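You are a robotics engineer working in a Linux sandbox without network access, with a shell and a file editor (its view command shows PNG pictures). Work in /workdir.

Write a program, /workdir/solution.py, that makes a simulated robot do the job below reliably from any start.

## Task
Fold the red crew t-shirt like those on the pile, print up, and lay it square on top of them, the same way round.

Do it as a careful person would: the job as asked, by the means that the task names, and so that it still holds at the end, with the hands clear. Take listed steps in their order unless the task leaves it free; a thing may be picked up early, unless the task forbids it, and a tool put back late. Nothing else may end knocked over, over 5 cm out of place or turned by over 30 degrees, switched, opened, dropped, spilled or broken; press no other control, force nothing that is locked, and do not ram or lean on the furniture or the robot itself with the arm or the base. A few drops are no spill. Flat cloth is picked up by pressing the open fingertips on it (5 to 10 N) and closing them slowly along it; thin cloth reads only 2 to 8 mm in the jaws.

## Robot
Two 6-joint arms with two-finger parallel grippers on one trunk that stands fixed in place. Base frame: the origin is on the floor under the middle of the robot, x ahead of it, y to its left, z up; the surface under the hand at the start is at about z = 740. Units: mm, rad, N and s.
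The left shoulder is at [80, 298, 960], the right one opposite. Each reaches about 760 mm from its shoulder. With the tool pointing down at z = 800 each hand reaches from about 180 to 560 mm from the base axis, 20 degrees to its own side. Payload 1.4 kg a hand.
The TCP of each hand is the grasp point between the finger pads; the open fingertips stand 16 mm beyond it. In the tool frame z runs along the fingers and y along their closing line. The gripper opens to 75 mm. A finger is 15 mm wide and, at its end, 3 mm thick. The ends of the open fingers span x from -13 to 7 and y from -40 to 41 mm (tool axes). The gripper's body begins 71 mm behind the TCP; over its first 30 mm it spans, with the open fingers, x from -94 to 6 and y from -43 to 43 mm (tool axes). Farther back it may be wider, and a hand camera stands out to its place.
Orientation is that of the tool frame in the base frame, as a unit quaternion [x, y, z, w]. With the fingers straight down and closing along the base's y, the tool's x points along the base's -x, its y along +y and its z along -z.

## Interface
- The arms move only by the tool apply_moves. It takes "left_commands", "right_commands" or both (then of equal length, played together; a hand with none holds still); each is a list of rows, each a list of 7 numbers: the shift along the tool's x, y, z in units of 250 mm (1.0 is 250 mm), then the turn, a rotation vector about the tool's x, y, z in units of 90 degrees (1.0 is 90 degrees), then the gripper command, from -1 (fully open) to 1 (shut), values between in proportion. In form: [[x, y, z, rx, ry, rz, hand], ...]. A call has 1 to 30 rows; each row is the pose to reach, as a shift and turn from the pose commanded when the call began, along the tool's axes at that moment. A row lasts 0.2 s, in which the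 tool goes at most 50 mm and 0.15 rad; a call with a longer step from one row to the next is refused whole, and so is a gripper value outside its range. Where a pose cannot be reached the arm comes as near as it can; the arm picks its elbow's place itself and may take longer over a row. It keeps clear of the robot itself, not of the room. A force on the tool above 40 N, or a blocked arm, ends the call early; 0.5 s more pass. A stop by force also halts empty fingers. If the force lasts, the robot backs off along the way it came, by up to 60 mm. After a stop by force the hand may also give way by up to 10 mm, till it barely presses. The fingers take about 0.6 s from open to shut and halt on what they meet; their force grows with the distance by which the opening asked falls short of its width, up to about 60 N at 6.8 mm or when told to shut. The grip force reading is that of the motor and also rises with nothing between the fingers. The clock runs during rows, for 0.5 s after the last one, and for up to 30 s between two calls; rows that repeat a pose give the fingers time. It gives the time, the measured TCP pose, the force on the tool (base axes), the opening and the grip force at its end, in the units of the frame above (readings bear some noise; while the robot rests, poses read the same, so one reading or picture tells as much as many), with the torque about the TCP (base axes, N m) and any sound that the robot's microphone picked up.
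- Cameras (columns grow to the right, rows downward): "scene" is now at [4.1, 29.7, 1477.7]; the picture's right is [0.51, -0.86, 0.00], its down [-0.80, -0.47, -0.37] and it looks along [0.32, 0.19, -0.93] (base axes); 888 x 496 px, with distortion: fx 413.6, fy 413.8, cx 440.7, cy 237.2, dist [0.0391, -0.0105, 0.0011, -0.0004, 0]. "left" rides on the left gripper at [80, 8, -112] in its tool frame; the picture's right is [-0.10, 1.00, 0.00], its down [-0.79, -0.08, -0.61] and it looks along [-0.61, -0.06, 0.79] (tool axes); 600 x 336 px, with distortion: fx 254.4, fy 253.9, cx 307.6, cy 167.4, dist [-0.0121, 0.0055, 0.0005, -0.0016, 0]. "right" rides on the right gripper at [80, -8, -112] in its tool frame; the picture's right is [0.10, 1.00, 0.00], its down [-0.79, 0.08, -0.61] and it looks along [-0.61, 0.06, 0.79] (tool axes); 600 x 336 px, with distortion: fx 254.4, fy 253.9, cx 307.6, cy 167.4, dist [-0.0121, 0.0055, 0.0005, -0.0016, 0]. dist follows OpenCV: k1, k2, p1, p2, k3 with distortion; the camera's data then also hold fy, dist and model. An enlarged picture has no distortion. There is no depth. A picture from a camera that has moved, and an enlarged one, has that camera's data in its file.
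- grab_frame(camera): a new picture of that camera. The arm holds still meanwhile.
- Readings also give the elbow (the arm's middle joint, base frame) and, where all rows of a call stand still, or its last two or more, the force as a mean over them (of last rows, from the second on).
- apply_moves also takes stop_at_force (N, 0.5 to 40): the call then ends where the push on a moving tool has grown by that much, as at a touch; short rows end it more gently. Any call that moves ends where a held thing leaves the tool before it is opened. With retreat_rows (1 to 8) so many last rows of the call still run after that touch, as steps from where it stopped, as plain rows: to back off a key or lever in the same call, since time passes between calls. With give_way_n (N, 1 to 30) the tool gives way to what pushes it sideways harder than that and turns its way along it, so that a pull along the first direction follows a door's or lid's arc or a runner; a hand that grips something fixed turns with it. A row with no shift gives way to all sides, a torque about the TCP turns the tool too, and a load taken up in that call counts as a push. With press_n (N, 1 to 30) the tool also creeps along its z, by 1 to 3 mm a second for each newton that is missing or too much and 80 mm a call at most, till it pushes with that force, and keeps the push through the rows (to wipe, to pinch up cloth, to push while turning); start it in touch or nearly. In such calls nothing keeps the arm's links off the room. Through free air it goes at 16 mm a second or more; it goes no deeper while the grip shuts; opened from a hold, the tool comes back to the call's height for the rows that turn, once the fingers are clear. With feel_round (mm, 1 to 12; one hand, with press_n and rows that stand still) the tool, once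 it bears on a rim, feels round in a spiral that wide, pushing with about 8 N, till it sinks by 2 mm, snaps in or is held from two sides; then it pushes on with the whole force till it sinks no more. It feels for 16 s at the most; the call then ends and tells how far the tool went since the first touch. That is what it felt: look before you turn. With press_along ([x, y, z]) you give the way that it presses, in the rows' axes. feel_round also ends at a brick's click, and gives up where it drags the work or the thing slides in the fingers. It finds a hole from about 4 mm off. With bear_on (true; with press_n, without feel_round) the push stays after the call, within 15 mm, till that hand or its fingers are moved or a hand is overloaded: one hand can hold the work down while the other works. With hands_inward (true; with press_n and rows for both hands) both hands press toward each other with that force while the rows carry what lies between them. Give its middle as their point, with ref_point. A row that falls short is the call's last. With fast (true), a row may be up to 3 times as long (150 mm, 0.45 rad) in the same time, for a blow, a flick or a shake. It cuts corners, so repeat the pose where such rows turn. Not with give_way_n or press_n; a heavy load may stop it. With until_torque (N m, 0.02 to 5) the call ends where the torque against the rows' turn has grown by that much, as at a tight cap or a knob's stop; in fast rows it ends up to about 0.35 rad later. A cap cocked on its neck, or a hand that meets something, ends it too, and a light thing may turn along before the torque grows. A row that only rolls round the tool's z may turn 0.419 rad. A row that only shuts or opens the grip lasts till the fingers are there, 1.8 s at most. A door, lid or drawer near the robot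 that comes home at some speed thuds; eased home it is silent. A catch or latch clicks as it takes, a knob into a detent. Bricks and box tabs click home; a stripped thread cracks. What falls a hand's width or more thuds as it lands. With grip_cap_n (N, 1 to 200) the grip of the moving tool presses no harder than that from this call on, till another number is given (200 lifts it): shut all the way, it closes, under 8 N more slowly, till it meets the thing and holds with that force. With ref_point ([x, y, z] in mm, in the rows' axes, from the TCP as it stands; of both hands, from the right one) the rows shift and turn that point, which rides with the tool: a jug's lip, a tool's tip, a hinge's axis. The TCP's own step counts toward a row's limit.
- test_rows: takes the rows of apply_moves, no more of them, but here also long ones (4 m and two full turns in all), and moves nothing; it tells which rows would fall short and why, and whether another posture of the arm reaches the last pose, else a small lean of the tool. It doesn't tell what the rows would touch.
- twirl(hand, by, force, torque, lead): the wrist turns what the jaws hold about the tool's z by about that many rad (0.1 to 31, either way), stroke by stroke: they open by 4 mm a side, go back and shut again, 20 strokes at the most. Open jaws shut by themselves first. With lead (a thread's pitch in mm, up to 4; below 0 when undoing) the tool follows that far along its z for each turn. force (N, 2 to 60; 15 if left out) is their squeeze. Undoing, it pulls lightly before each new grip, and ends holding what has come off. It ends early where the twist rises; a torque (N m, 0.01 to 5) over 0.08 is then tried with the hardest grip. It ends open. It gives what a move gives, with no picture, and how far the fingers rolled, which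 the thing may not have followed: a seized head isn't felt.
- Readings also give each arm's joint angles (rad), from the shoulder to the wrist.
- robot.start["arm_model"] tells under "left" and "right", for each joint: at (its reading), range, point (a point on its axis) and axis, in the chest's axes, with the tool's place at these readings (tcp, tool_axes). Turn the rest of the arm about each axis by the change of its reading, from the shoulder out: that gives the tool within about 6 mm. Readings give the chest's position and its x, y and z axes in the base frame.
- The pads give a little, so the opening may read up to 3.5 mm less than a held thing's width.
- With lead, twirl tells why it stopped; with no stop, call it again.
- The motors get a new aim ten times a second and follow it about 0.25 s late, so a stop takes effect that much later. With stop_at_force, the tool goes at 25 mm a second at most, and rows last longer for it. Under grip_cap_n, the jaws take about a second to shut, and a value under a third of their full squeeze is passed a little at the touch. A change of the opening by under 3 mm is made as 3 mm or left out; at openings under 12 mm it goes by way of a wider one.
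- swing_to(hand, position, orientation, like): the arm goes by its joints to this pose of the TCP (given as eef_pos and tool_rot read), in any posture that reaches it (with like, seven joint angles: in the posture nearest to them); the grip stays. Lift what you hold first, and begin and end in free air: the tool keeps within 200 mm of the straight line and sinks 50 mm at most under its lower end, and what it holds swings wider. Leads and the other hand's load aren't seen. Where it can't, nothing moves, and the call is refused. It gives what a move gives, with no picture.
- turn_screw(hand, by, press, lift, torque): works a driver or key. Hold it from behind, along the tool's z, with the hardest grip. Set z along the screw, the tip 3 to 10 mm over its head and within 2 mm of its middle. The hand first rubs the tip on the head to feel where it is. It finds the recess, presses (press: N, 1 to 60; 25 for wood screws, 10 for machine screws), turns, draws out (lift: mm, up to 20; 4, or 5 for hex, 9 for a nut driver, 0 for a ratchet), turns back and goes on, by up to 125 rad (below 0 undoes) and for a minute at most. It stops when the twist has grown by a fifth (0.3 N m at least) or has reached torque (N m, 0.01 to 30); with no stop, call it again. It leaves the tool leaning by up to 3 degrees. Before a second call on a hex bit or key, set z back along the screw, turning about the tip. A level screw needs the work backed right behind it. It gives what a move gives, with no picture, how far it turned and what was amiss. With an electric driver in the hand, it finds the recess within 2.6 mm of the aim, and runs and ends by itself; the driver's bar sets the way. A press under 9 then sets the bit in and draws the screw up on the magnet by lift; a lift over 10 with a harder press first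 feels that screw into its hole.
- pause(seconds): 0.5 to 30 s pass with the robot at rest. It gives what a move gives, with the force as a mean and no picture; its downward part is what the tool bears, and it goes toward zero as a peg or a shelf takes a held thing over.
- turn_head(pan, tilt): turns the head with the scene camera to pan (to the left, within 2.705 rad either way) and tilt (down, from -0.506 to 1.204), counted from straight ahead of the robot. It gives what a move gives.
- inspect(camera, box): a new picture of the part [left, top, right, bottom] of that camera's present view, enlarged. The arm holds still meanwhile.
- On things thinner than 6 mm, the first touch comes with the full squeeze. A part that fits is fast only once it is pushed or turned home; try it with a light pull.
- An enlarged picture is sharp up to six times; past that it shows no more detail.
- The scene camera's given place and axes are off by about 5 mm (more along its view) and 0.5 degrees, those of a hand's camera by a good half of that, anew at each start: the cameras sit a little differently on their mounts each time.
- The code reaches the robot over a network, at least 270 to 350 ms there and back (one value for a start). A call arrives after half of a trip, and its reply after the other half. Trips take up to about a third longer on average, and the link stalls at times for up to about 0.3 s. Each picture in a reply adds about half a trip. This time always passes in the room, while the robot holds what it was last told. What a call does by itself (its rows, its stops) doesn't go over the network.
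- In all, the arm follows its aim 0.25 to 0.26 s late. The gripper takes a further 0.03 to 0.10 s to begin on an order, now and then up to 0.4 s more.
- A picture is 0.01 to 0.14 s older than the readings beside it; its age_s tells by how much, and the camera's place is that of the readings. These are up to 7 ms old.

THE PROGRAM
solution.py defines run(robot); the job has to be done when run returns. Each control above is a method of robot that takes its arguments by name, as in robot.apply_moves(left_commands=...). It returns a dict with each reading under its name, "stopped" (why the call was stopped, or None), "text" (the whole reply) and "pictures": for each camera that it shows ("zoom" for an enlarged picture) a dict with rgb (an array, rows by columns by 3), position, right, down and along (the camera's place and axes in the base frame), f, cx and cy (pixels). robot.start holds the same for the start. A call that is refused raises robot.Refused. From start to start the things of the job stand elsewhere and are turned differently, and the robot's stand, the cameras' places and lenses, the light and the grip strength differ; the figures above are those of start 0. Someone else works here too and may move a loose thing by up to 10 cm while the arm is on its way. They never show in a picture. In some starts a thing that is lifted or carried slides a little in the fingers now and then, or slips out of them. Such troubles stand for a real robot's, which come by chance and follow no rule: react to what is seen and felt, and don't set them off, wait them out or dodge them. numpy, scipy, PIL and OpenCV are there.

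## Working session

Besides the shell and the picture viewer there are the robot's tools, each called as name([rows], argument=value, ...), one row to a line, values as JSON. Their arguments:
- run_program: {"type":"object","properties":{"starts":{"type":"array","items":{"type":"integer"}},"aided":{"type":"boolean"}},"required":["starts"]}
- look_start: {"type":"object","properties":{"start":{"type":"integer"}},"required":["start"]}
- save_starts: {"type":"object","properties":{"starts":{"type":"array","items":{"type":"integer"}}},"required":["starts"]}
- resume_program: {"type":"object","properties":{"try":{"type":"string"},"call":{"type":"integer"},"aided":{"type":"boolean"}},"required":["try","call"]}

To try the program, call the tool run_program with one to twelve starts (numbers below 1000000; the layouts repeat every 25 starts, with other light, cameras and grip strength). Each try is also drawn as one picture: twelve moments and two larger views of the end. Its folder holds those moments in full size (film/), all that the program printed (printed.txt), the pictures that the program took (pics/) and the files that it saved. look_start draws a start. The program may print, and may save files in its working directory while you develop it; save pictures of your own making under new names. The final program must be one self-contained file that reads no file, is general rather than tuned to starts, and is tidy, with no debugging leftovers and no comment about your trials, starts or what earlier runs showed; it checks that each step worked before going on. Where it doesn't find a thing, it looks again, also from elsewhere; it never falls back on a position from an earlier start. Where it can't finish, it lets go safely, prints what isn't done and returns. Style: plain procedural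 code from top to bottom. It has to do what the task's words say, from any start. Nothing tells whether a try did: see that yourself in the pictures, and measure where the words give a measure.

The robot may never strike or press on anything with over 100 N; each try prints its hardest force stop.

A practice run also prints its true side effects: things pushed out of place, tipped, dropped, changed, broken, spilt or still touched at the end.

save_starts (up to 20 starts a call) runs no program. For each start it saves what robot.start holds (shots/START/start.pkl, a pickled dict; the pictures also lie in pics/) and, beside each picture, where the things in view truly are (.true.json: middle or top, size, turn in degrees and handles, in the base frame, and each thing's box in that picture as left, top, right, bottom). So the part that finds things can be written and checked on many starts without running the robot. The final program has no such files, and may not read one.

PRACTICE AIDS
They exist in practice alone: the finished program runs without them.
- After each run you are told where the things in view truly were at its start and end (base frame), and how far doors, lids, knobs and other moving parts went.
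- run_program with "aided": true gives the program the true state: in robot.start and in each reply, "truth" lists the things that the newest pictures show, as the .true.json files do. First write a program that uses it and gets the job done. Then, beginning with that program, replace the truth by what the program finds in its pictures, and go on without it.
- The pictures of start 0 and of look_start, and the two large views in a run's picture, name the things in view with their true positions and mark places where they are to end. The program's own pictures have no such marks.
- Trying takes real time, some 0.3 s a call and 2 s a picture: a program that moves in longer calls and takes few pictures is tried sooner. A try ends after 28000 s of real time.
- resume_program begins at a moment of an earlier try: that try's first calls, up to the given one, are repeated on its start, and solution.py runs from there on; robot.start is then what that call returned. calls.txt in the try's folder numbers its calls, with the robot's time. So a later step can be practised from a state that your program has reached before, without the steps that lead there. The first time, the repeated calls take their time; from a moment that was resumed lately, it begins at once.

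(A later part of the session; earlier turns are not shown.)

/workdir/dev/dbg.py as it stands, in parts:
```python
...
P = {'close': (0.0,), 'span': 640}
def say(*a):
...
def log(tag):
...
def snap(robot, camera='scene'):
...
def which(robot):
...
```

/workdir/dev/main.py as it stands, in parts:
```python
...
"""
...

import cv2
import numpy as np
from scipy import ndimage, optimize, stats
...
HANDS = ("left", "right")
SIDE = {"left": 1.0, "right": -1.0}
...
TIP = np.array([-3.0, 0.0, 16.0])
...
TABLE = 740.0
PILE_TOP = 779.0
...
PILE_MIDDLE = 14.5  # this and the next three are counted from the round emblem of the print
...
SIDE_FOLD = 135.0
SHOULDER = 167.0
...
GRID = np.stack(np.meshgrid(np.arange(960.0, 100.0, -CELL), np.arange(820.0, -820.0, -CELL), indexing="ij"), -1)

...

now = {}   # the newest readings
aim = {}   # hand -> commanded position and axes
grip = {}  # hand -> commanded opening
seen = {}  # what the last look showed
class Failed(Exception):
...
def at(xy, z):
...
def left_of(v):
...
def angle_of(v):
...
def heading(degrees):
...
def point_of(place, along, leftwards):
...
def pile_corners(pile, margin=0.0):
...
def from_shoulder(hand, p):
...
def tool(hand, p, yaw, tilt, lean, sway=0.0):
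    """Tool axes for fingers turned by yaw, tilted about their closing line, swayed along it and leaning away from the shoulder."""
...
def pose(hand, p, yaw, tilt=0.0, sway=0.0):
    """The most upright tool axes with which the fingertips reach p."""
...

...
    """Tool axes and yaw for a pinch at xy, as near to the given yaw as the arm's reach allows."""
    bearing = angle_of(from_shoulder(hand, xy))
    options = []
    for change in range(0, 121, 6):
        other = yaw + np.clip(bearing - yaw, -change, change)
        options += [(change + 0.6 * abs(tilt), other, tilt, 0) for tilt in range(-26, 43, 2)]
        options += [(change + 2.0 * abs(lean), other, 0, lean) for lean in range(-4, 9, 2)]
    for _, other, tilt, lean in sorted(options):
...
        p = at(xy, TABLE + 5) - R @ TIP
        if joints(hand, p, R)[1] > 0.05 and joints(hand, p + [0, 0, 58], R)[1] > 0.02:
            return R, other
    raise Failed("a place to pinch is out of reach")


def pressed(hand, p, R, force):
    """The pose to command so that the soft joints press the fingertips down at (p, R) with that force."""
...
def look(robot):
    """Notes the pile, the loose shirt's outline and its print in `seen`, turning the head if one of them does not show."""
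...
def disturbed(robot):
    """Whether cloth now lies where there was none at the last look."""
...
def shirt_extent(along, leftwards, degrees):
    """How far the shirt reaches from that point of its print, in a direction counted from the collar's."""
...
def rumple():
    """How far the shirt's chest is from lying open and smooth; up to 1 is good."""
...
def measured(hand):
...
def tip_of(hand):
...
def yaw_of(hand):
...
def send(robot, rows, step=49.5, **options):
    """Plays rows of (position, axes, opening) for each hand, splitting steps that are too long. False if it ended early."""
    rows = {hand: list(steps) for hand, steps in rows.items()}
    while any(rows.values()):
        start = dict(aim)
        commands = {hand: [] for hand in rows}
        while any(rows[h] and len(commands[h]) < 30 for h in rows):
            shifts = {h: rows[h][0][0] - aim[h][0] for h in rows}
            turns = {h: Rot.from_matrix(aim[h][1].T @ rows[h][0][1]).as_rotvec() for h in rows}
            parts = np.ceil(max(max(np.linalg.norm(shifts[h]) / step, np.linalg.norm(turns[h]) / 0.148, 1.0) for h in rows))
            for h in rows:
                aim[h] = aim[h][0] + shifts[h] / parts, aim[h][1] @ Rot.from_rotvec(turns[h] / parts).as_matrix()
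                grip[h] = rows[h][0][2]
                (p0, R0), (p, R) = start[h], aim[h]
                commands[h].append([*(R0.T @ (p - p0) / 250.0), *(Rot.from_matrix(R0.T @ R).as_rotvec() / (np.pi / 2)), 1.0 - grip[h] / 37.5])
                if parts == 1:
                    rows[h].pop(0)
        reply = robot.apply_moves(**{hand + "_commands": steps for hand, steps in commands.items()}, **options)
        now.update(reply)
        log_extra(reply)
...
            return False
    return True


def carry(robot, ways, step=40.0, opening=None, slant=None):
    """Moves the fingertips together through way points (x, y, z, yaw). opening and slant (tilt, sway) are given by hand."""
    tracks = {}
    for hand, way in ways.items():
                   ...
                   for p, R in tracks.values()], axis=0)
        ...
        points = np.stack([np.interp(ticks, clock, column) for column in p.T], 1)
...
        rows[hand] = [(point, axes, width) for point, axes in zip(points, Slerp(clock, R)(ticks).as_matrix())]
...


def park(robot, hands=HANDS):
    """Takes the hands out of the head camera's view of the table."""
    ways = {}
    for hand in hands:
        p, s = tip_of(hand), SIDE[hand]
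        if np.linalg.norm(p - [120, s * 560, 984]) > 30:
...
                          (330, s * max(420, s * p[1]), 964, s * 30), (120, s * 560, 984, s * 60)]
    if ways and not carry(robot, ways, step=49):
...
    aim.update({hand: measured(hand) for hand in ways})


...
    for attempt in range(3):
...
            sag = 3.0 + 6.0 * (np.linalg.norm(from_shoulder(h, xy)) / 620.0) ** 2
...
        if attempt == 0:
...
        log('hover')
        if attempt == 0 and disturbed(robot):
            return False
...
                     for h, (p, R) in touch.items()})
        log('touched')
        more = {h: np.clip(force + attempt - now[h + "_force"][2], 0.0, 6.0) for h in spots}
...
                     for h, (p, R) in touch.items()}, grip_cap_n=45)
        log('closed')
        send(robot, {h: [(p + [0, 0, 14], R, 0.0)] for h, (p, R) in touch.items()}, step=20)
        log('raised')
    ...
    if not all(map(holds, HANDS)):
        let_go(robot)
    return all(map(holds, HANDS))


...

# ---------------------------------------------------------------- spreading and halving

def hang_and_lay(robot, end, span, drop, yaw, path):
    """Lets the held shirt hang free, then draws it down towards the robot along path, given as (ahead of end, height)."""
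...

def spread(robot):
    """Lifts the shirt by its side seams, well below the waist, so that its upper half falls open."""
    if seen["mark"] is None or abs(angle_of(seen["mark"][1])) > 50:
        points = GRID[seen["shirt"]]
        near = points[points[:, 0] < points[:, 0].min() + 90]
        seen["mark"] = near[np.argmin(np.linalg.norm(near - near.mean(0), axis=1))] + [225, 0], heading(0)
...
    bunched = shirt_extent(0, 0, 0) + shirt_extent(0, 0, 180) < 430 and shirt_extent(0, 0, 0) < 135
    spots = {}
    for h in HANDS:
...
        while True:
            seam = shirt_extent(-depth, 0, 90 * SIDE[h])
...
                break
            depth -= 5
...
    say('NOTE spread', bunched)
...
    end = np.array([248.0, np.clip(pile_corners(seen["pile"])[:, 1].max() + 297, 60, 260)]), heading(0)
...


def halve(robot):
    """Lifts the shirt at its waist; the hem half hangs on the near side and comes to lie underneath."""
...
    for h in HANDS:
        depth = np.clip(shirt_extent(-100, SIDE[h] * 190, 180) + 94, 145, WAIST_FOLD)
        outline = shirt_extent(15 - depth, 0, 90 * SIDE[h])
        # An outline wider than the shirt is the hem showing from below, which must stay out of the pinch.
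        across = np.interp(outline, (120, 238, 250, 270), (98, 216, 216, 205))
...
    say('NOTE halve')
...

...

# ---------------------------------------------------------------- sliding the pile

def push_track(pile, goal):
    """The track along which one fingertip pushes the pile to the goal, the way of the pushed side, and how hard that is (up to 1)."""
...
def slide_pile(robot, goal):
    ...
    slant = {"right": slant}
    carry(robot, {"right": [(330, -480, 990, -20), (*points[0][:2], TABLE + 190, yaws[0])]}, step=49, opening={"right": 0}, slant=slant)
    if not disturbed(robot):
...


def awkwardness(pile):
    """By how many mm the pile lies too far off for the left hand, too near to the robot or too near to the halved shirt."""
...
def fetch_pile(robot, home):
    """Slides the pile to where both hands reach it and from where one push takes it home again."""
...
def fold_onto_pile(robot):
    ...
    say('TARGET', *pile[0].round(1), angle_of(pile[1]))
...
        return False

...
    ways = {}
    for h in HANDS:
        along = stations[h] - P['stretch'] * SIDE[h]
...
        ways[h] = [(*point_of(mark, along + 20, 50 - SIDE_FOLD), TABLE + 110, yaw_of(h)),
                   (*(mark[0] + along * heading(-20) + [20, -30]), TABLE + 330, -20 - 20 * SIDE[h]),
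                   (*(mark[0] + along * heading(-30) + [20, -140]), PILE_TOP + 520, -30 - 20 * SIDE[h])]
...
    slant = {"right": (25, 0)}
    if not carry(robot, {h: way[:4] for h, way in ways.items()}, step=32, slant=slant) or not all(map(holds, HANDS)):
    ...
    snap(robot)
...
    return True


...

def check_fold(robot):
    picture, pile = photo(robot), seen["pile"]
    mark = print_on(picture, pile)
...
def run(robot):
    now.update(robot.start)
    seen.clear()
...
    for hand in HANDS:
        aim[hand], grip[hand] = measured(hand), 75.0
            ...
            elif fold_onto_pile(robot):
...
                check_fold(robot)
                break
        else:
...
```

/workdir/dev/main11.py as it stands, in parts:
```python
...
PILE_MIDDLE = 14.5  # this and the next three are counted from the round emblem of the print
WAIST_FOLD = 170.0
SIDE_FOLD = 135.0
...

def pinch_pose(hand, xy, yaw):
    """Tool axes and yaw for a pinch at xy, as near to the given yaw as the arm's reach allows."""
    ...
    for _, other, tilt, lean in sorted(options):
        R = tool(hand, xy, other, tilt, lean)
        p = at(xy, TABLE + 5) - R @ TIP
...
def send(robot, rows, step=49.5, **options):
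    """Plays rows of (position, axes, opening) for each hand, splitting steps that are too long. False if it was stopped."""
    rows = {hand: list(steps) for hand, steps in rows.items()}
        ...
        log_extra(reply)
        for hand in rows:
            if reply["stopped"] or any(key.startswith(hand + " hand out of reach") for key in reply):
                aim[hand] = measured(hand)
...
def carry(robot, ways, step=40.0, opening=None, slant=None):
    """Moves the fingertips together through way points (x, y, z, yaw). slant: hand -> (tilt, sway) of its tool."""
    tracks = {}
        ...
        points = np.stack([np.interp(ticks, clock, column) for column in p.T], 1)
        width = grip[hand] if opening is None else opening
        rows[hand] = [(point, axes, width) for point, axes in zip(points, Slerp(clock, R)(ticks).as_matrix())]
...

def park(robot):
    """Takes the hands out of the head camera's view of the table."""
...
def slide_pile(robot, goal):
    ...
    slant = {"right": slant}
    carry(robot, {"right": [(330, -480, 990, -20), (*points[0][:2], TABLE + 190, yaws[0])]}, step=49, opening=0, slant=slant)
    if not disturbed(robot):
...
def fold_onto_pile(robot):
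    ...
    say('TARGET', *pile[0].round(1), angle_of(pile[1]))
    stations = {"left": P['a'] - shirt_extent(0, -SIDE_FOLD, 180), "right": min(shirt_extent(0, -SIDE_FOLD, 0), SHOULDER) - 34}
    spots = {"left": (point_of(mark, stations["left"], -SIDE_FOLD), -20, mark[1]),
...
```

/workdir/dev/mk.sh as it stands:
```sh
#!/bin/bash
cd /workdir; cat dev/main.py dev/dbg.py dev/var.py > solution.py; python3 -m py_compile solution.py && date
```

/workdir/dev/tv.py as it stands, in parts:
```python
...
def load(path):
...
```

View /tmp/a.png

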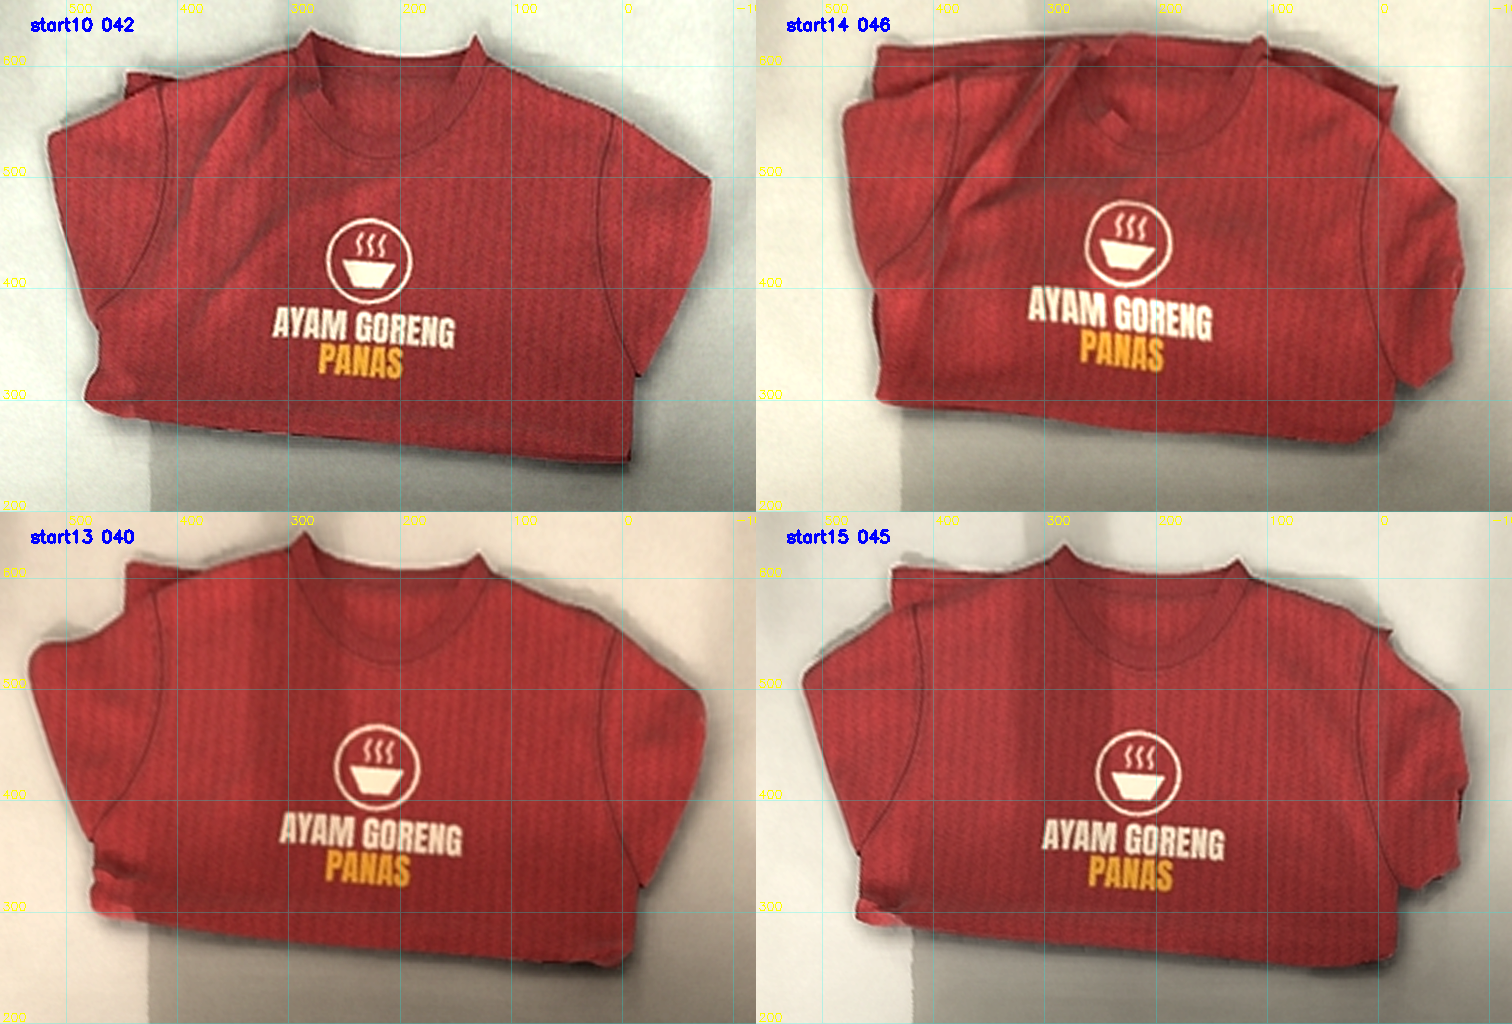

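```bash
cd /workdir; cp dev/main.py dev/main11.py; python3 - <<'E'
s=open('dev/main.py').read()
def rep(a,b):
    global s
    assert s.count(a)==1,(s.count(a),a)
    s=s.replace(a,b)
def between(a,b,new):
    global s
    i=s.index(a); j=s.index(b,i); s=s[:i]+new+s[j:]
rep('import cv2\n','from collections import namedtuple\n\nimport cv2\n')
rep('WAIST_FOLD = 170.0','WAIST_FOLD = 173.0')
rep('''now = {}   # the newest''','''# A pinch: where, the shift for each new attempt, the fingers' yaw, opening and sway, and how thick the cloth must read in them.
Spot = namedtuple("Spot", "point shift yaw opening sway thickness", defaults=(0.0, 0.7))

now = {}   # the newest''')
rep('def pinch_pose(hand, xy, yaw):','def pinch_pose(hand, xy, yaw, sway):')
rep('R = tool(hand, xy, other, tilt, lean)','R = tool(hand, xy, other, tilt, lean, sway)')
between('''        for hand in rows:
            if reply["stopped"] or any''','''    return True


def carry''','''        if reply["stopped"] or any("out of reach" in key for key in reply):
            aim.update({hand: measured(hand) for hand in rows})
            return False
''')
rep('False if it was stopped."""','False if it ended early."""')
between('def park(robot):','# ---------------------------------------------------------------- spreading','''def park(robot, hands=HANDS):
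    """Takes the hands out of the head camera's view of the table."""
    ways = {}
    for hand in hands:
        p, s = tip_of(hand), SIDE[hand]
        if np.linalg.norm(p - [120, s * 560, 984]) > 30:
            ways[hand] = [(np.clip(p[0], 280, 650), p[1] + s * 30, max(p[2], 910), yaw_of(hand)),
                          (330, s * max(420, s * p[1]), 964, s * 30), (120, s * 560, 984, s * 60)]
    if ways and not carry(robot, ways, step=49):
        for hand in sorted(ways, key=lambda h: -SIDE[h] * tip_of(h)[1]):
            if not carry(robot, {hand: ways[hand][1:]}):
                raise Failed(f"the {hand} arm is blocked")
    aim.update({hand: measured(hand) for hand in ways})


def pinch(robot, spots, force):
    """Presses the open fingers on the cloth and shuts them. False, with the hands empty, if it was moved or not caught."""
    for attempt in range(3):
        touch, yaws, width = {}, {}, {}
        for h, spot in spots.items():
            xy = spot.point + attempt * spot.shift
            R, yaws[h] = pinch_pose(h, xy, spot.yaw, spot.sway)
            width[h] = min(spot.opening + 5.0 * attempt, 75.0)
            sag = 3.0 + 6.0 * (np.linalg.norm(from_shoulder(h, xy)) / 620.0) ** 2
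            touch[h] = at(xy, TABLE + sag) - R @ TIP, R
            say('pinch', h, xy.round(), round(spot.yaw), round(yaws[h]), round(np.degrees(np.arccos(-R[2, 2] * .999999))))
        if attempt == 0:
            carry(robot, {h: [(max(p[0], 280), p[1], TABLE + 134, yaws[h])] for h, (p, R) in touch.items()}, step=49, opening=width)
        send(robot, {h: [(*aim[h], width[h])] * (attempt > 0) + [(p + [0, 0, 55], R, width[h])] for h, (p, R) in touch.items()})
        log('hover')
        if attempt == 0 and disturbed(robot):
            return False
        send(robot, {h: [(p + [0, 0, dz], R, width[h]) for dz in (32, 17, 8, 2)] + [(*pressed(h, p, R, push), width[h]) for push in (2.0, 4.0, 6.0)]
                     for h, (p, R) in touch.items()})
        log('touched')
        more = {h: np.clip(force + attempt - now[h + "_force"][2], 0.0, 6.0) for h in spots}
        send(robot, {h: [(*pressed(h, p, R, 6.0 + more[h] * share), g) for share, g in ((0.5, width[h]), (1.0, width[h]), (1.0, 0.0))]
                     for h, (p, R) in touch.items()}, grip_cap_n=45)
        log('closed')
        send(robot, {h: [(p + [0, 0, 14], R, 0.0)] for h, (p, R) in touch.items()}, step=20)
        log('raised')
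        spots = {h: spot for h, spot in spots.items() if now[h + "_gripper_width"] < spot.thickness}
        if not spots:
            break
    if not all(map(holds, HANDS)):
        let_go(robot)
    return all(map(holds, HANDS))


def let_go(robot, order=(HANDS,)):
    """Opens both hands and takes them away, one group of hands after the other."""
    log('down')
    send(robot, {h: [(*aim[h], 30.0)] for h in HANDS})
    for hands in order:
        carry(robot, {h: [(*(tip_of(h) - 25 * aim[h][1][:, 2] + [0, 0, 35]), yaw_of(h))] for h in hands}, step=25)
        park(robot, hands)
    log('released')


''')
rep('width = grip[hand] if opening is None else opening','width = (opening or grip)[hand]')
rep('slant: hand -> (tilt, sway) of its tool."""','opening and slant (tilt, sway) are given by hand."""')
rep('step=49, opening=0, slant=slant)','step=49, opening={"right": 0}, slant=slant)')
between('def spread(robot):','# ---------------------------------------------------------------- sliding','''def spread(robot):
    """Lifts the shirt by its side seams, well below the waist, so that its upper half falls open."""
    if seen["mark"] is None or abs(angle_of(seen["mark"][1])) > 50:
        points = GRID[seen["shirt"]]
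        near = points[points[:, 0] < points[:, 0].min() + 90]
        seen["mark"] = near[np.argmin(np.linalg.norm(near - near.mean(0), axis=1))] + [225, 0], heading(0)
    mark = seen["mark"]
    bunched = shirt_extent(0, 0, 0) + shirt_extent(0, 0, 180) < 430 and shirt_extent(0, 0, 0) < 135
    spots = {}
    for h in HANDS:
        # A bunched hem is taken along in the right hand, so that it does not come to lie under the waist.
        with_hem = bunched and h == "right"
        depth = P['depth'] if with_hem else 249
        while True:
            seam = shirt_extent(-depth, 0, 90 * SIDE[h])
            point = point_of(mark, -depth, SIDE[h] * np.clip(seam - 14, 70, 232))
            if depth < 130 or (point[0] > 235 and seam > 0.8 * min(shirt_extent(40 - depth, 0, 90 * SIDE[h]), 240)):
                break
            depth -= 5
        spots[h] = Spot(point, -7 * SIDE[h] * left_of(mark[1]), angle_of(mark[1]), 75 if bunched else 46, sway=P['sway'] * with_hem)
    say('NOTE spread', bunched)
    span = min(np.linalg.norm(spots["left"].point - spots["right"].point) + 40, 430)
    end = np.array([248.0, np.clip(pile_corners(seen["pile"])[:, 1].max() + 297, 60, 260)]), heading(0)
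    if pinch(robot, spots, 8.0):
        hang_and_lay(robot, end, span, 428, 0, [(452, 468), (432, 418), (232, 263), (48, 105), (0, 14)])


def halve(robot):
    """Lifts the shirt at its waist; the hem half hangs on the near side and comes to lie underneath."""
    mark, spots = seen["mark"], {}
    for h in HANDS:
        depth = np.clip(shirt_extent(-100, SIDE[h] * 190, 180) + 94, 145, WAIST_FOLD)
        outline = shirt_extent(15 - depth, 0, 90 * SIDE[h])
        # An outline wider than the shirt is the hem showing from below, which must stay out of the pinch.
        across = np.interp(outline, (120, 238, 250, 270), (98, 216, 216, 205))
        spots[h] = Spot(point_of(mark, -depth, SIDE[h] * across), -5 * SIDE[h] * left_of(mark[1]), angle_of(mark[1]) + 90, 36)
    say('NOTE halve')
    if pinch(robot, spots, 8.5):
        end, span = (np.array([268.0, 230.0]), heading(-5)), np.linalg.norm(tip_of("left") - tip_of("right")) + 13
        hang_and_lay(robot, end, span, 345, 90, [(458, 397), (465, 379), (447, 350), (255, 282), (20, 45), (0, 14)])


def spread_and_halve(robot):
    """Works on the shirt until it lies open and folded in half. The demands ease with each further lift."""
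    while True:
        look(robot)
        step = spread
        if seen["mark"] and abs(angle_of(seen["mark"][1])) <= 50:
            length = np.median([shirt_extent(-100, across, 180) + 100 for across in (-170, 0, 170)])
            unevenness, skew = rumple() / (1.0 + 0.5 * max(seen["lifts"] - 2, 0)), angle_of(seen["mark"][1])
            say('lengths', [shirt_extent(-100, across, 180) + 100 for across in (-170, 0, 170)], 'unevenness', round(unevenness, 2))
            in_place = abs(skew + 5) < 7 and np.linalg.norm(seen["mark"][0] - [437, 215]) < 45
            if in_place and length < WAIST_FOLD + 25 and unevenness < 2.5:
                return
            if length < 215 or (unevenness < 1.3 and abs(skew) < 12):
                step = halve
        seen["lifts"] += 1
        if seen["lifts"] > 9:
            raise Failed("the shirt does not come to lie smooth and folded in half")
        step(robot)


''')
between("    stations = {\"left\": P['a']","    slant = {\"right\": (25, 0)}",'''    stations = {"left": 20 - shirt_extent(0, -SIDE_FOLD, 180), "right": min(shirt_extent(0, -SIDE_FOLD, 0), SHOULDER) - 34}
    spots = {"left": Spot(point_of(mark, stations["left"], -SIDE_FOLD), 5 * mark[1], -20, P['a']),
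             "right": Spot(point_of(mark, stations["right"], -SIDE_FOLD), -12 * mark[1], angle_of(mark[1]) + 20, 58, thickness=3.7)}
    if not pinch(robot, spots, 9.0):
        return False

    # (to the collar, leftwards, height) on the pile: the left side is dragged flat, then the chest is rolled back over it.
    path = [(0, -140, 510), (4, -105, 385), (4, 172, 290), (4, 147, 235), (-4, -66, 60), (-7, -126, 18)]
    ways = {}
    for h in HANDS:
        along = stations[h] - P['stretch'] * SIDE[h]
        yaw = min(angle_of(pile[1]) - 20, -50) if h == "left" else angle_of(pile[1]) + 20
        ways[h] = [(*point_of(mark, along + 20, 50 - SIDE_FOLD), TABLE + 110, yaw_of(h)),
                   (*(mark[0] + along * heading(-20) + [20, -30]), TABLE + 330, -20 - 20 * SIDE[h]),
                   (*(mark[0] + along * heading(-30) + [20, -140]), PILE_TOP + 520, -30 - 20 * SIDE[h])]
        ways[h] += [(*point_of(pile, along + ahead, leftwards), PILE_TOP + z, yaw) for ahead, leftwards, z in path]
''')
rep('''    let_go(robot)
    park(robot)
    return True''','''    let_go(robot, order=(["right"], ["left"]))
    return True''')
rep('''    seen.clear()
''','''    seen.clear()
    seen["lifts"] = 0
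''')
rep('''                check_fold(robot)
''','''                log_pats(robot)
                check_fold(robot)
''')
open('dev/main.py','w').write(s)
E
cat > dev/var.py <<'E'

VARIANTS = {s: dict(depth=(216, 222)[i % 2], sway=(7, 7, 11)[i % 3], a=(46, 54)[i // 6], stretch=(10, 13)[i // 2 % 2])
            for i, s in enumerate([1, 2, 3, 4, 5, 6, 8, 9, 10, 11, 14, 19])}
def variant(robot):
    P.clear(); P.update(VARIANTS.get(which(robot), VARIANTS[1]), gyr=1); say(P)
def side_view(robot):
    pile = seen['pile']
    p = point_of(pile, -150, 380)
    carry(robot, {'left': [(330, 420, 964, 0), (*p, 850, angle_of(pile[0] - p))]}, step=49, opening={'left': 75}, slant={'left': (42, 0)})
    snap(robot, 'left')
def log_pats(robot):
    pile = seen['pile']
    try: check_fold(robot)
    except Failed as e: say('NOTE', e)
    side_view(robot)
    a = angle_of(pile[1])
    for places, yaw in (([(95, -122), (-20, -122), (-130, -122)], a + 90), ([(95, 118), (-20, 118), (-130, 118)], a + 90), ([(-155, 65), (-155, -60)], a)):
        way = []
        for s in places:
            way += [(*point_of(pile, *s), PILE_TOP + z, yaw) for z in (70, 30, 12, 10, 30, 70)]
        carry(robot, {'right': [(330, -480, 990, -20)] * int(tip_of('right')[1] < -500) + [(*way[0][:2], 890, yaw)]}, step=49, opening={'right': 55})
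        rows = []
        for w in way:
            R = pose('right', np.array([*w[:2], PILE_TOP + 70]), w[3])
            rows.append((np.array(w[:3]) - R @ TIP, R, 55))
        send(robot, {'right': rows})
        log('patted')
        snap(robot)
    snap(robot, 'left')
    park(robot)
E
bash dev/mk.sh; sed -i 's/    def let_go(r): lg(r); k\[0\]+=1/    def let_go(r,**kw): lg(r,**kw); k[0]+=1/; s/S.snap=lambda r:None/S.snap=lambda *a:None/' dev/t8.py; python3 dev/t8.py 11 4 2>&1 | cut -c1-200
cat > /tmp/g.py <<'E'
import sys,glob,json; sys.path.insert(0,'/workdir')
import numpy as np, solution as S
for s in range(20):
    t=json.load(open(glob.glob(f'/workdir/shots/{s}/pics/*scene*.true.json')[0])); t=t if isinstance(t,list) else t.get('things',t)
    t=[x for x in t if x['name'].startswith('folded')]
    if not t: continue
    home=(np.array((t[0].get('centre') or t[0]['middle'])[:2]),S.heading(t[0]['yaw']+90)); S.seen['pile']=home
    def sl(r,g): print(s,home[0],t[0]['yaw']+90,'->',g[0],round(S.angle_of(g[1])),'A',S.point_of(g,-165,-120).round(),'awk',round(S.awkwardness(g)),'strain',round(S.push_track(home,g)[2],2),round(S.push_track(g,home)[2],2))
    S.slide_pile=sl; S.fetch_pile(None,home)
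E
python3 /tmp/g.py
```

```text
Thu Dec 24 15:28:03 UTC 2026
===== 11
{'depth': 222, 'sway': 7, 'a': 54, 'stretch': 10, 'gyr': 1}
camera [ 163.55073529  419.5         890.          159.91985294 -408.5
  890.        ] [-0.06307957 -0.37828747 -0.56910473 -0.70765635  0.15522599  0.45604759] 0.6072788787889731
pile (array([ 479.36192794, -356.12295951]), -4.80394741604929) 11.317111061609591
rumple [596.05694215 123.07076152] 4 creases 13972.0 shoulders 77.0 neck 95.0 seams 188.0
lengths [286.0, 302.0, 309.0] unevenness 4.66
NOTE spread True
pinch left [333. 328.] 4 4 0
pinch right [ 390. -123.] 4 4 7
disturbed 0.0
pile (array([ 479.46109801, -356.04925644]), -4.457040063151035) 12.215004492856927
rumple [492.8195391   85.24247235] -4 creases 224.0 shoulders 165.0 neck 191.0 seams 236.0
lengths [288.0, 301.0, 306.0] unevenness 0.18
NOTE halve
pinch left [337. 314.] 86 86 0
pinch right [ 304. -114.] 86 86 0
disturbed 0.0
pile (array([ 479.28266625, -356.17339775]), -4.878383588093665) 11.140259196845232
rumple [427.07019837 180.82362983] -5 creases 1244.0 shoulders 166.0 neck 195.0 seams 245.0
lengths [161.0, 163.0, 163.0] unevenness 0.41
disturbed 0.0
NOTE slid [10.  4.] 0
pile (array([ 516.68389361, -270.30770279]), -37.44407482738615) 3.546860652083991
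rumple [427.07200267 180.82534552] -5 creases 1264.0 shoulders 166.0 neck 194.0 seams 245.0
lengths [159.0, 163.0, 162.0] unevenness 0.42
TARGET 516.7 -270.3 -37.44407482738615
pinch left [276.  58.] -20 -20 0
pinch right [548.  35.] 15 15 26
disturbed 0.0
NOTE check [-29. -17.] 5 [ 177. -202.  157. -160.]
NOTE check [-29. -17.] 5 [ 177. -202.  157. -160.]
disturbed 0.0
NOTE slid [ 3. -3.] -3
cpu 3.0733635425567627
start 11 time 166.2
===== 4
{'depth': 222, 'sway': 7, 'a': 46, 'stretch': 13, 'gyr': 1}
camera [ 162.42272727  407.          890.          154.94090909 -414.
  890.        ] [ 0.0983078   0.29635078  0.21543943  0.17990952 -0.13710024  1.31227006] 0.9767661108362052
pile (array([ 451.84866678, -348.02074554]), 1.700219233893373) 12.505195294843888
rumple [539.91173681 155.07120092] 1 creases 14824.0 shoulders 75.0 neck 94.0 seams 190.0
lengths [284.0, 304.0, 311.0] unevenness 4.94
NOTE spread True
pinch left [286. 371.] 1 1 0
pinch right [324. -82.] 1 1 7
disturbed 0.0
pile (array([ 451.96488717, -348.45426251]), 1.7399965660159784) 13.13501045541189
rumple [549.44011295 181.23210256] 13 creases 7680.0 shoulders 107.0 neck 140.0 seams 184.0
lengths [393.0, 341.0, 301.0] unevenness 3.0
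NOTE spread False
pinch left [264. 318.] 13 13 4
pinch right [352. -77.] 13 13 0
disturbed 0.0
  !! camera left [190. 302. 874.]
  !! camera left [189. 302. 873.]
  !! camera left [187. 302. 870.]
  !! camera left [186. 302. 868.]
  !! camera left [186. 302. 868.]
  !! camera left [188. 302. 876.]
  !! camera left [190. 302. 883.]
  !! reach left (np.float64(0.019704608159019584), array([256., 318., 757.]), array([ 0.11724424,  0.40187555,  1.0805968 ,  0.43147637, -0.00580991,
       -0.10204098]))
pile (array([ 452.07896815, -348.35276608]), 1.650609944431026) 12.880062519759676
rumple [454.78327001  98.1615584 ] 1 creases 56.0 shoulders 158.0 neck 191.0 seams 243.0
lengths [245.0, 246.0, 238.0] unevenness 0.45
NOTE halve
pinch left [277. 310.] 91 91 0
pinch right [ 287. -122.] 91 91 0
disturbed 0.0
pile (array([ 452.02567442, -348.11665411]), 1.7905983081404362) 12.77348719520861
rumple [421.38868886 188.76125223] -5 creases 268.0 shoulders 168.0 neck 194.0 seams 242.0
lengths [162.0, 160.0, 156.0] unevenness 0.06
disturbed 0.0
NOTE slid [-8.  5.] 2
pile (array([ 487.56390678, -259.65794032]), -27.681511806684803) 7.727071056035063
rumple [421.41730693 188.80247763] -5 creases 392.0 shoulders 168.0 neck 196.0 seams 242.0
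lengths [160.0, 160.0, 156.0] unevenness 0.09
TARGET 487.6 -259.7 -27.681511806684803
pinch left [269.  66.] -20 -20 2
pinch right [543.  43.] 15 15 26
disturbed 0.0
  !! camera left [190. 100. 859.]
  !! camera left [190. 100. 859.]
NOTE check [-13. -29.] 1 [ 187. -201.  140. -184.]
NOTE the shirt lies folded on the pile, but stands out beyond it
NOTE check [-13. -29.] 1 [ 187. -201.  140. -184.]
Not done: the shirt lies folded on the pile, but stands out beyond it
disturbed 0.0
NOTE slid [12. -2.] -7
cpu 3.3919830322265625
start 4 time 192.80000000000004
0 [ 536. -340.] 10.0 -> [ 550. -250.] -30 A [ 347. -271.] awk 11 strain 0.7 0.74
1 [ 527. -475.] 1.0 -> [ 530. -290.] -42 A [ 327. -269.] awk 0 strain 0.78 0.78
2 [ 433. -337.] 15.0 -> [ 470. -240.] -26 A [ 269. -276.] awk 16 strain 0.93 0.62
3 [ 393. -484.] 18.0 -> [ 500. -290.] -38 A [ 296. -283.] awk 0 strain 0.76 0.76
4 [ 452. -348.] 2.0 -> [ 500. -260.] -30 A [ 297. -281.] awk 6 strain 0.79 0.58
5 [ 424. -433.] 13.0 -> [ 500. -290.] -38 A [ 296. -283.] awk 0 strain 0.79 0.62
6 [ 359. -440.] -3.0 -> [ 490. -290.] -42 A [ 287. -269.] awk 0 strain 0.75 0.75
7 [ 470. -487.] -6.0 -> [ 500. -290.] -38 A [ 296. -283.] awk 0 strain 0.53 0.53
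8 [ 478. -509.] -5.0 -> [ 500. -290.] -38 A [ 296. -283.] awk 0 strain 0.63 0.63
9 [ 513. -342.] -1.0 -> [ 520. -260.] -30 A [ 317. -281.] awk 6 strain 0.42 0.77
10 [ 446. -322.] 8.0 -> [ 470. -240.] -26 A [ 269. -276.] awk 16 strain 0.78 0.54
11 [ 478. -356.] -5.0 -> [ 500. -280.] -38 A [ 296. -273.] awk 1 strain 0.6 0.78
13 [ 438. -398.] -3.0 -> [ 500. -290.] -38 A [ 296. -283.] awk 0 strain 0.62 0.37
14 [ 422. -346.] 10.0 -> [ 470. -240.] -26 A [ 269. -276.] awk 16 strain 0.81 0.65
15 [ 426. -402.] 9.0 -> [ 490. -280.] -34 A [ 286. -287.] awk 0 strain 0.78 0.61
16 [ 462. -394.] 8.0 -> [ 500. -290.] -38 A [ 296. -283.] awk 0 strain 0.76 0.59
18 [ 506. -504.] 5.0 -> [ 500. -290.] -38 A [ 296. -283.] awk 0 strain 0.72 0.72
19 [ 381. -511.] 15.0 -> [ 500. -290.] -38 A [ 296. -283.] awk 0 strain 0.67 0.67
```

run_program(starts=[1,2,3,4,5,6,8,9,10,11,14,19], aided=true)

```text
start 1: the program ran to its end; ended at 199 s after 84 calls; force stops 0; side effects: none; picture: runs/012_start1/film.png
truly, at the start (base frame, mm): red crew t-shirt middle [481.0, 16.0, 757.0], its own corners (two of the hem, then the upper outer ends) [[251.0, 149.0, 742.0], [354.0, -213.0, 742.0], [595.0, -166.0, 766.0], [508.0, 197.0, 753.0]], the middle of its top edge [658.0, 28.0, 742.0], 45% lying open; folded crew t-shirt middle [527.0, -475.0, 769.0], turned -89.0 degrees; folded crew t-shirt middle [532.0, -471.0, 749.0], turned -92.0 degrees
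truly, at the end (base frame, mm): red crew t-shirt middle [530.0, -463.0, 792.0], its own corners (two of the hem, then the upper outer ends) [[697.0, -430.0, 781.0], [677.0, -533.0, 785.0], [566.0, -406.0, 789.0], [593.0, -523.0, 780.0]], the middle of its top edge [699.0, -455.0, 786.0], 27% lying open

start 2: the program ran to its end; ended at 197 s after 83 calls; force stops 0; side effects: none; picture: runs/012_start2/film.png
truly, at the start (base frame, mm): red crew t-shirt middle [415.0, 130.0, 757.0], its own corners (two of the hem, then the upper outer ends) [[194.0, 278.0, 742.0], [274.0, -91.0, 742.0], [517.0, -59.0, 766.0], [453.0, 309.0, 753.0]], the middle of its top edge [592.0, 131.0, 742.0], 45% lying open; folded crew t-shirt middle [433.0, -337.0, 769.0], turned -75.0 degrees; folded crew t-shirt middle [433.0, -330.0, 749.0], turned -78.0 degrees
truly, at the end (base frame, mm): red crew t-shirt middle [435.0, -347.0, 790.0], its own corners (two of the hem, then the upper outer ends) [[577.0, -276.0, 781.0], [583.0, -336.0, 781.0], [464.0, -276.0, 790.0], [504.0, -407.0, 780.0]], the middle of its top edge [607.0, -296.0, 781.0], 27% lying open

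start 3: the program ran to its end; ended at 197 s after 80 calls; force stops 0; side effects: none; picture: runs/012_start3/film.png
truly, at the start (base frame, mm): red crew t-shirt middle [444.0, 7.0, 757.0], its own corners (two of the hem, then the upper outer ends) [[208.0, 130.0, 742.0], [327.0, -228.0, 742.0], [566.0, -170.0, 766.0], [463.0, 189.0, 753.0]], the middle of its top edge [620.0, 27.0, 742.0], 45% lying open; folded crew t-shirt middle [393.0, -484.0, 769.0], turned -72.0 degrees; folded crew t-shirt middle [393.0, -482.0, 749.0], turned -74.0 degrees
truly, at the end (base frame, mm): red crew t-shirt middle [403.0, -504.0, 790.0], its own corners (two of the hem, then the upper outer ends) [[525.0, -456.0, 781.0], [541.0, -533.0, 783.0], [435.0, -444.0, 789.0], [479.0, -566.0, 780.0]], the middle of its top edge [576.0, -431.0, 781.0], 28% lying open; folded crew t-shirt middle [423.0, -478.0, 769.0], turned -73.0 degrees; folded crew t-shirt middle [421.0, -484.0, 749.0], turned -73.0 degrees

start 4: the program ran to its end; ended at 194 s after 79 calls; force stops 0; side effects: none; picture: runs/012_start4/film.png
truly, at the start (base frame, mm): red crew t-shirt middle [418.0, 141.0, 757.0], its own corners (two of the hem, then the upper outer ends) [[192.0, 282.0, 742.0], [284.0, -84.0, 742.0], [526.0, -45.0, 766.0], [450.0, 321.0, 753.0]], the middle of its top edge [595.0, 148.0, 742.0], 45% lying open; folded crew t-shirt middle [452.0, -348.0, 769.0], turned -88.0 degrees; folded crew t-shirt middle [458.0, -343.0, 749.0], turned -91.0 degrees
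truly, at the end (base frame, mm): red crew t-shirt middle [457.0, -357.0, 792.0], its own corners (two of the hem, then the upper outer ends) [[594.0, -351.0, 782.0], [582.0, -403.0, 783.0], [501.0, -295.0, 792.0], [519.0, -422.0, 780.0]], the middle of its top edge [644.0, -367.0, 781.0], 28% lying open
Not done: the shirt lies folded on the pile, but stands out beyond it

start 5: the program ran to its end; ended at 194 s after 79 calls; force stops 0; side effects: none; picture: runs/012_start5/film.png
truly, at the start (base frame, mm): red crew t-shirt middle [476.0, 36.0, 757.0], its own corners (two of the hem, then the upper outer ends) [[243.0, 166.0, 742.0], [352.0, -195.0, 742.0], [592.0, -145.0, 766.0], [499.0, 217.0, 753.0]], the middle of its top edge [652.0, 51.0, 742.0], 46% lying open; folded crew t-shirt middle [424.0, -433.0, 769.0], turned -77.0 degrees; folded crew t-shirt middle [425.0, -424.0, 749.0], turned -80.0 degrees
truly, at the end (base frame, mm): red crew t-shirt middle [431.0, -446.0, 792.0], its own corners (two of the hem, then the upper outer ends) [[605.0, -442.0, 781.0], [582.0, -476.0, 781.0], [491.0, -380.0, 791.0], [485.0, -547.0, 780.0]], the middle of its top edge [600.0, -424.0, 789.0], 24% lying open; folded crew t-shirt middle [448.0, -435.0, 769.0], turned -87.0 degrees; folded crew t-shirt middle [451.0, -422.0, 749.0], turned -92.0 degrees

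start 6: the program ran to its end; ended at 206 s after 82 calls; force stops 1, the hardest at 40 N; side effects: none; picture: runs/012_start6/film.png
truly, at the start (base frame, mm): red crew t-shirt middle [414.0, 64.0, 757.0], its own corners (two of the hem, then the upper outer ends) [[189.0, 206.0, 742.0], [278.0, -161.0, 742.0], [521.0, -123.0, 766.0], [447.0, 244.0, 753.0]], the middle of its top edge [591.0, 70.0, 742.0], 46% lying open; folded crew t-shirt middle [359.0, -440.0, 769.0], turned -93.0 degrees; folded crew t-shirt middle [364.0, -440.0, 749.0], turned -95.0 degrees
truly, at the end (base frame, mm): red crew t-shirt middle [371.0, -434.0, 791.0], its own corners (two of the hem, then the upper outer ends) [[512.0, -420.0, 781.0], [436.0, -556.0, 798.0], [440.0, -401.0, 789.0], [422.0, -505.0, 780.0]], the middle of its top edge [551.0, -464.0, 781.0], 29% lying open; folded crew t-shirt middle [384.0, -419.0, 769.0], turned -98.0 degrees; folded crew t-shirt middle [384.0, -425.0, 749.0], turned -100.0 degrees

start 8: the program ran to its end; ended at 200 s after 87 calls; force stops 0; side effects: none; picture: runs/012_start8/film.png
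truly, at the start (base frame, mm): red crew t-shirt middle [414.0, -40.0, 757.0], its own corners (two of the hem, then the upper outer ends) [[180.0, 86.0, 742.0], [294.0, -273.0, 742.0], [534.0, -219.0, 766.0], [434.0, 142.0, 753.0]], the middle of its top edge [590.0, -22.0, 742.0], 45% lying open; folded crew t-shirt middle [478.0, -509.0, 769.0], turned -95.0 degrees; folded crew t-shirt middle [483.0, -512.0, 749.0], turned -98.0 degrees
truly, at the end (base frame, mm): red crew t-shirt middle [452.0, -503.0, 791.0], its own corners (two of the hem, then the upper outer ends) [[595.0, -487.0, 781.0], [594.0, -562.0, 783.0], [494.0, -457.0, 788.0], [506.0, -575.0, 780.0]], the middle of its top edge [634.0, -529.0, 781.0], 28% lying open; folded crew t-shirt middle [472.0, -500.0, 769.0], turned -97.0 degrees; folded crew t-shirt middle [478.0, -511.0, 749.0], turned -99.0 degrees

start 9: the program ran to its end; ended at 189 s after 79 calls; force stops 0; side effects: none; picture: runs/012_start9/film.png
truly, at the start (base frame, mm): red crew t-shirt middle [513.0, 157.0, 757.0], its own corners (two of the hem, then the upper outer ends) [[292.0, 305.0, 742.0], [372.0, -64.0, 742.0], [615.0, -32.0, 766.0], [551.0, 336.0, 753.0]], the middle of its top edge [690.0, 158.0, 742.0], 45% lying open; folded crew t-shirt middle [513.0, -342.0, 769.0], turned -91.0 degrees; folded crew t-shirt middle [519.0, -341.0, 749.0], turned -94.0 degrees
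truly, at the end (base frame, mm): red crew t-shirt middle [484.0, -343.0, 793.0], its own corners (two of the hem, then the upper outer ends) [[588.0, -354.0, 784.0], [598.0, -355.0, 787.0], [548.0, -291.0, 792.0], [555.0, -421.0, 780.0]], the middle of its top edge [684.0, -356.0, 781.0], 28% lying open

start 10: the program ran to its end; ended at 194 s after 79 calls; force stops 0; side effects: none; picture: runs/012_start10/film.png
truly, at the start (base frame, mm): red crew t-shirt middle [478.0, 133.0, 757.0], its own corners (two of the hem, then the upper outer ends) [[259.0, 284.0, 742.0], [334.0, -86.0, 742.0], [578.0, -58.0, 766.0], [518.0, 312.0, 753.0]], the middle of its top edge [655.0, 132.0, 742.0], 45% lying open; folded crew t-shirt middle [446.0, -322.0, 769.0], turned -82.0 degrees; folded crew t-shirt middle [448.0, -310.0, 749.0], turned -85.0 degrees
truly, at the end (base frame, mm): red crew t-shirt middle [422.0, -334.0, 790.0], its own corners (two of the hem, then the upper outer ends) [[553.0, -304.0, 781.0], [577.0, -370.0, 781.0], [473.0, -270.0, 789.0], [472.0, -395.0, 780.0]], the middle of its top edge [602.0, -308.0, 781.0], 28% lying open

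start 11: the program ran to its end; ended at 191 s after 83 calls; force stops 0; side effects: none; picture: runs/012_start11/film.png
truly, at the start (base frame, mm): red crew t-shirt middle [473.0, 103.0, 757.0], its own corners (two of the hem, then the upper outer ends) [[241.0, 234.0, 742.0], [348.0, -128.0, 742.0], [589.0, -78.0, 766.0], [497.0, 284.0, 753.0]], the middle of its top edge [649.0, 117.0, 742.0], 45% lying open; folded crew t-shirt middle [478.0, -356.0, 769.0], turned -95.0 degrees; folded crew t-shirt middle [482.0, -359.0, 749.0], turned -97.0 degrees
truly, at the end (base frame, mm): red crew t-shirt middle [477.0, -360.0, 791.0], its own corners (two of the hem, then the upper outer ends) [[636.0, -347.0, 781.0], [610.0, -420.0, 781.0], [534.0, -325.0, 788.0], [513.0, -420.0, 780.0]], the middle of its top edge [660.0, -372.0, 784.0], 28% lying open

start 14: the program ran to its end; ended at 203 s after 83 calls; force stops 0; side effects: none; picture: runs/012_start14/film.png
truly, at the start (base frame, mm): red crew t-shirt middle [471.0, 136.0, 757.0], its own corners (two of the hem, then the upper outer ends) [[247.0, 280.0, 742.0], [333.0, -87.0, 742.0], [576.0, -51.0, 766.0], [505.0, 316.0, 753.0]], the middle of its top edge [648.0, 140.0, 742.0], 45% lying open; folded crew t-shirt middle [422.0, -346.0, 769.0], turned -80.0 degrees; folded crew t-shirt middle [424.0, -334.0, 749.0], turned -82.0 degrees
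truly, at the end (base frame, mm): red crew t-shirt middle [399.0, -376.0, 792.0], its own corners (two of the hem, then the upper outer ends) [[510.0, -429.0, 781.0], [531.0, -461.0, 786.0], [453.0, -334.0, 796.0], [416.0, -470.0, 780.0]], the middle of its top edge [563.0, -328.0, 786.0], 25% lying open; folded crew t-shirt middle [423.0, -358.0, 769.0], turned -89.0 degrees; folded crew t-shirt middle [431.0, -302.0, 749.0], turned -100.0 degrees

start 19: the program ran to its end; ended at 197 s after 81 calls; force stops 0; side effects: none; picture: runs/012_start19/film.png
truly, at the start (base frame, mm): red crew t-shirt middle [443.0, 2.0, 757.0], its own corners (two of the hem, then the upper outer ends) [[200.0, 110.0, 742.0], [341.0, -239.0, 742.0], [576.0, -167.0, 766.0], [450.0, 185.0, 753.0]], the middle of its top edge [618.0, 33.0, 742.0], 45% lying open; folded crew t-shirt middle [381.0, -511.0, 769.0], turned -75.0 degrees
truly, at the end (base frame, mm): red crew t-shirt middle [399.0, -518.0, 790.0], its own corners (two of the hem, then the upper outer ends) [[532.0, -435.0, 781.0], [552.0, -523.0, 782.0], [431.0, -452.0, 789.0], [477.0, -565.0, 780.0]], the middle of its top edge [575.0, -472.0, 781.0], 28% lying open; folded crew t-shirt middle [413.0, -502.0, 769.0], turned -74.0 degrees; folded crew t-shirt middle [411.0, -506.0, 749.0], turned -75.0 degrees
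```

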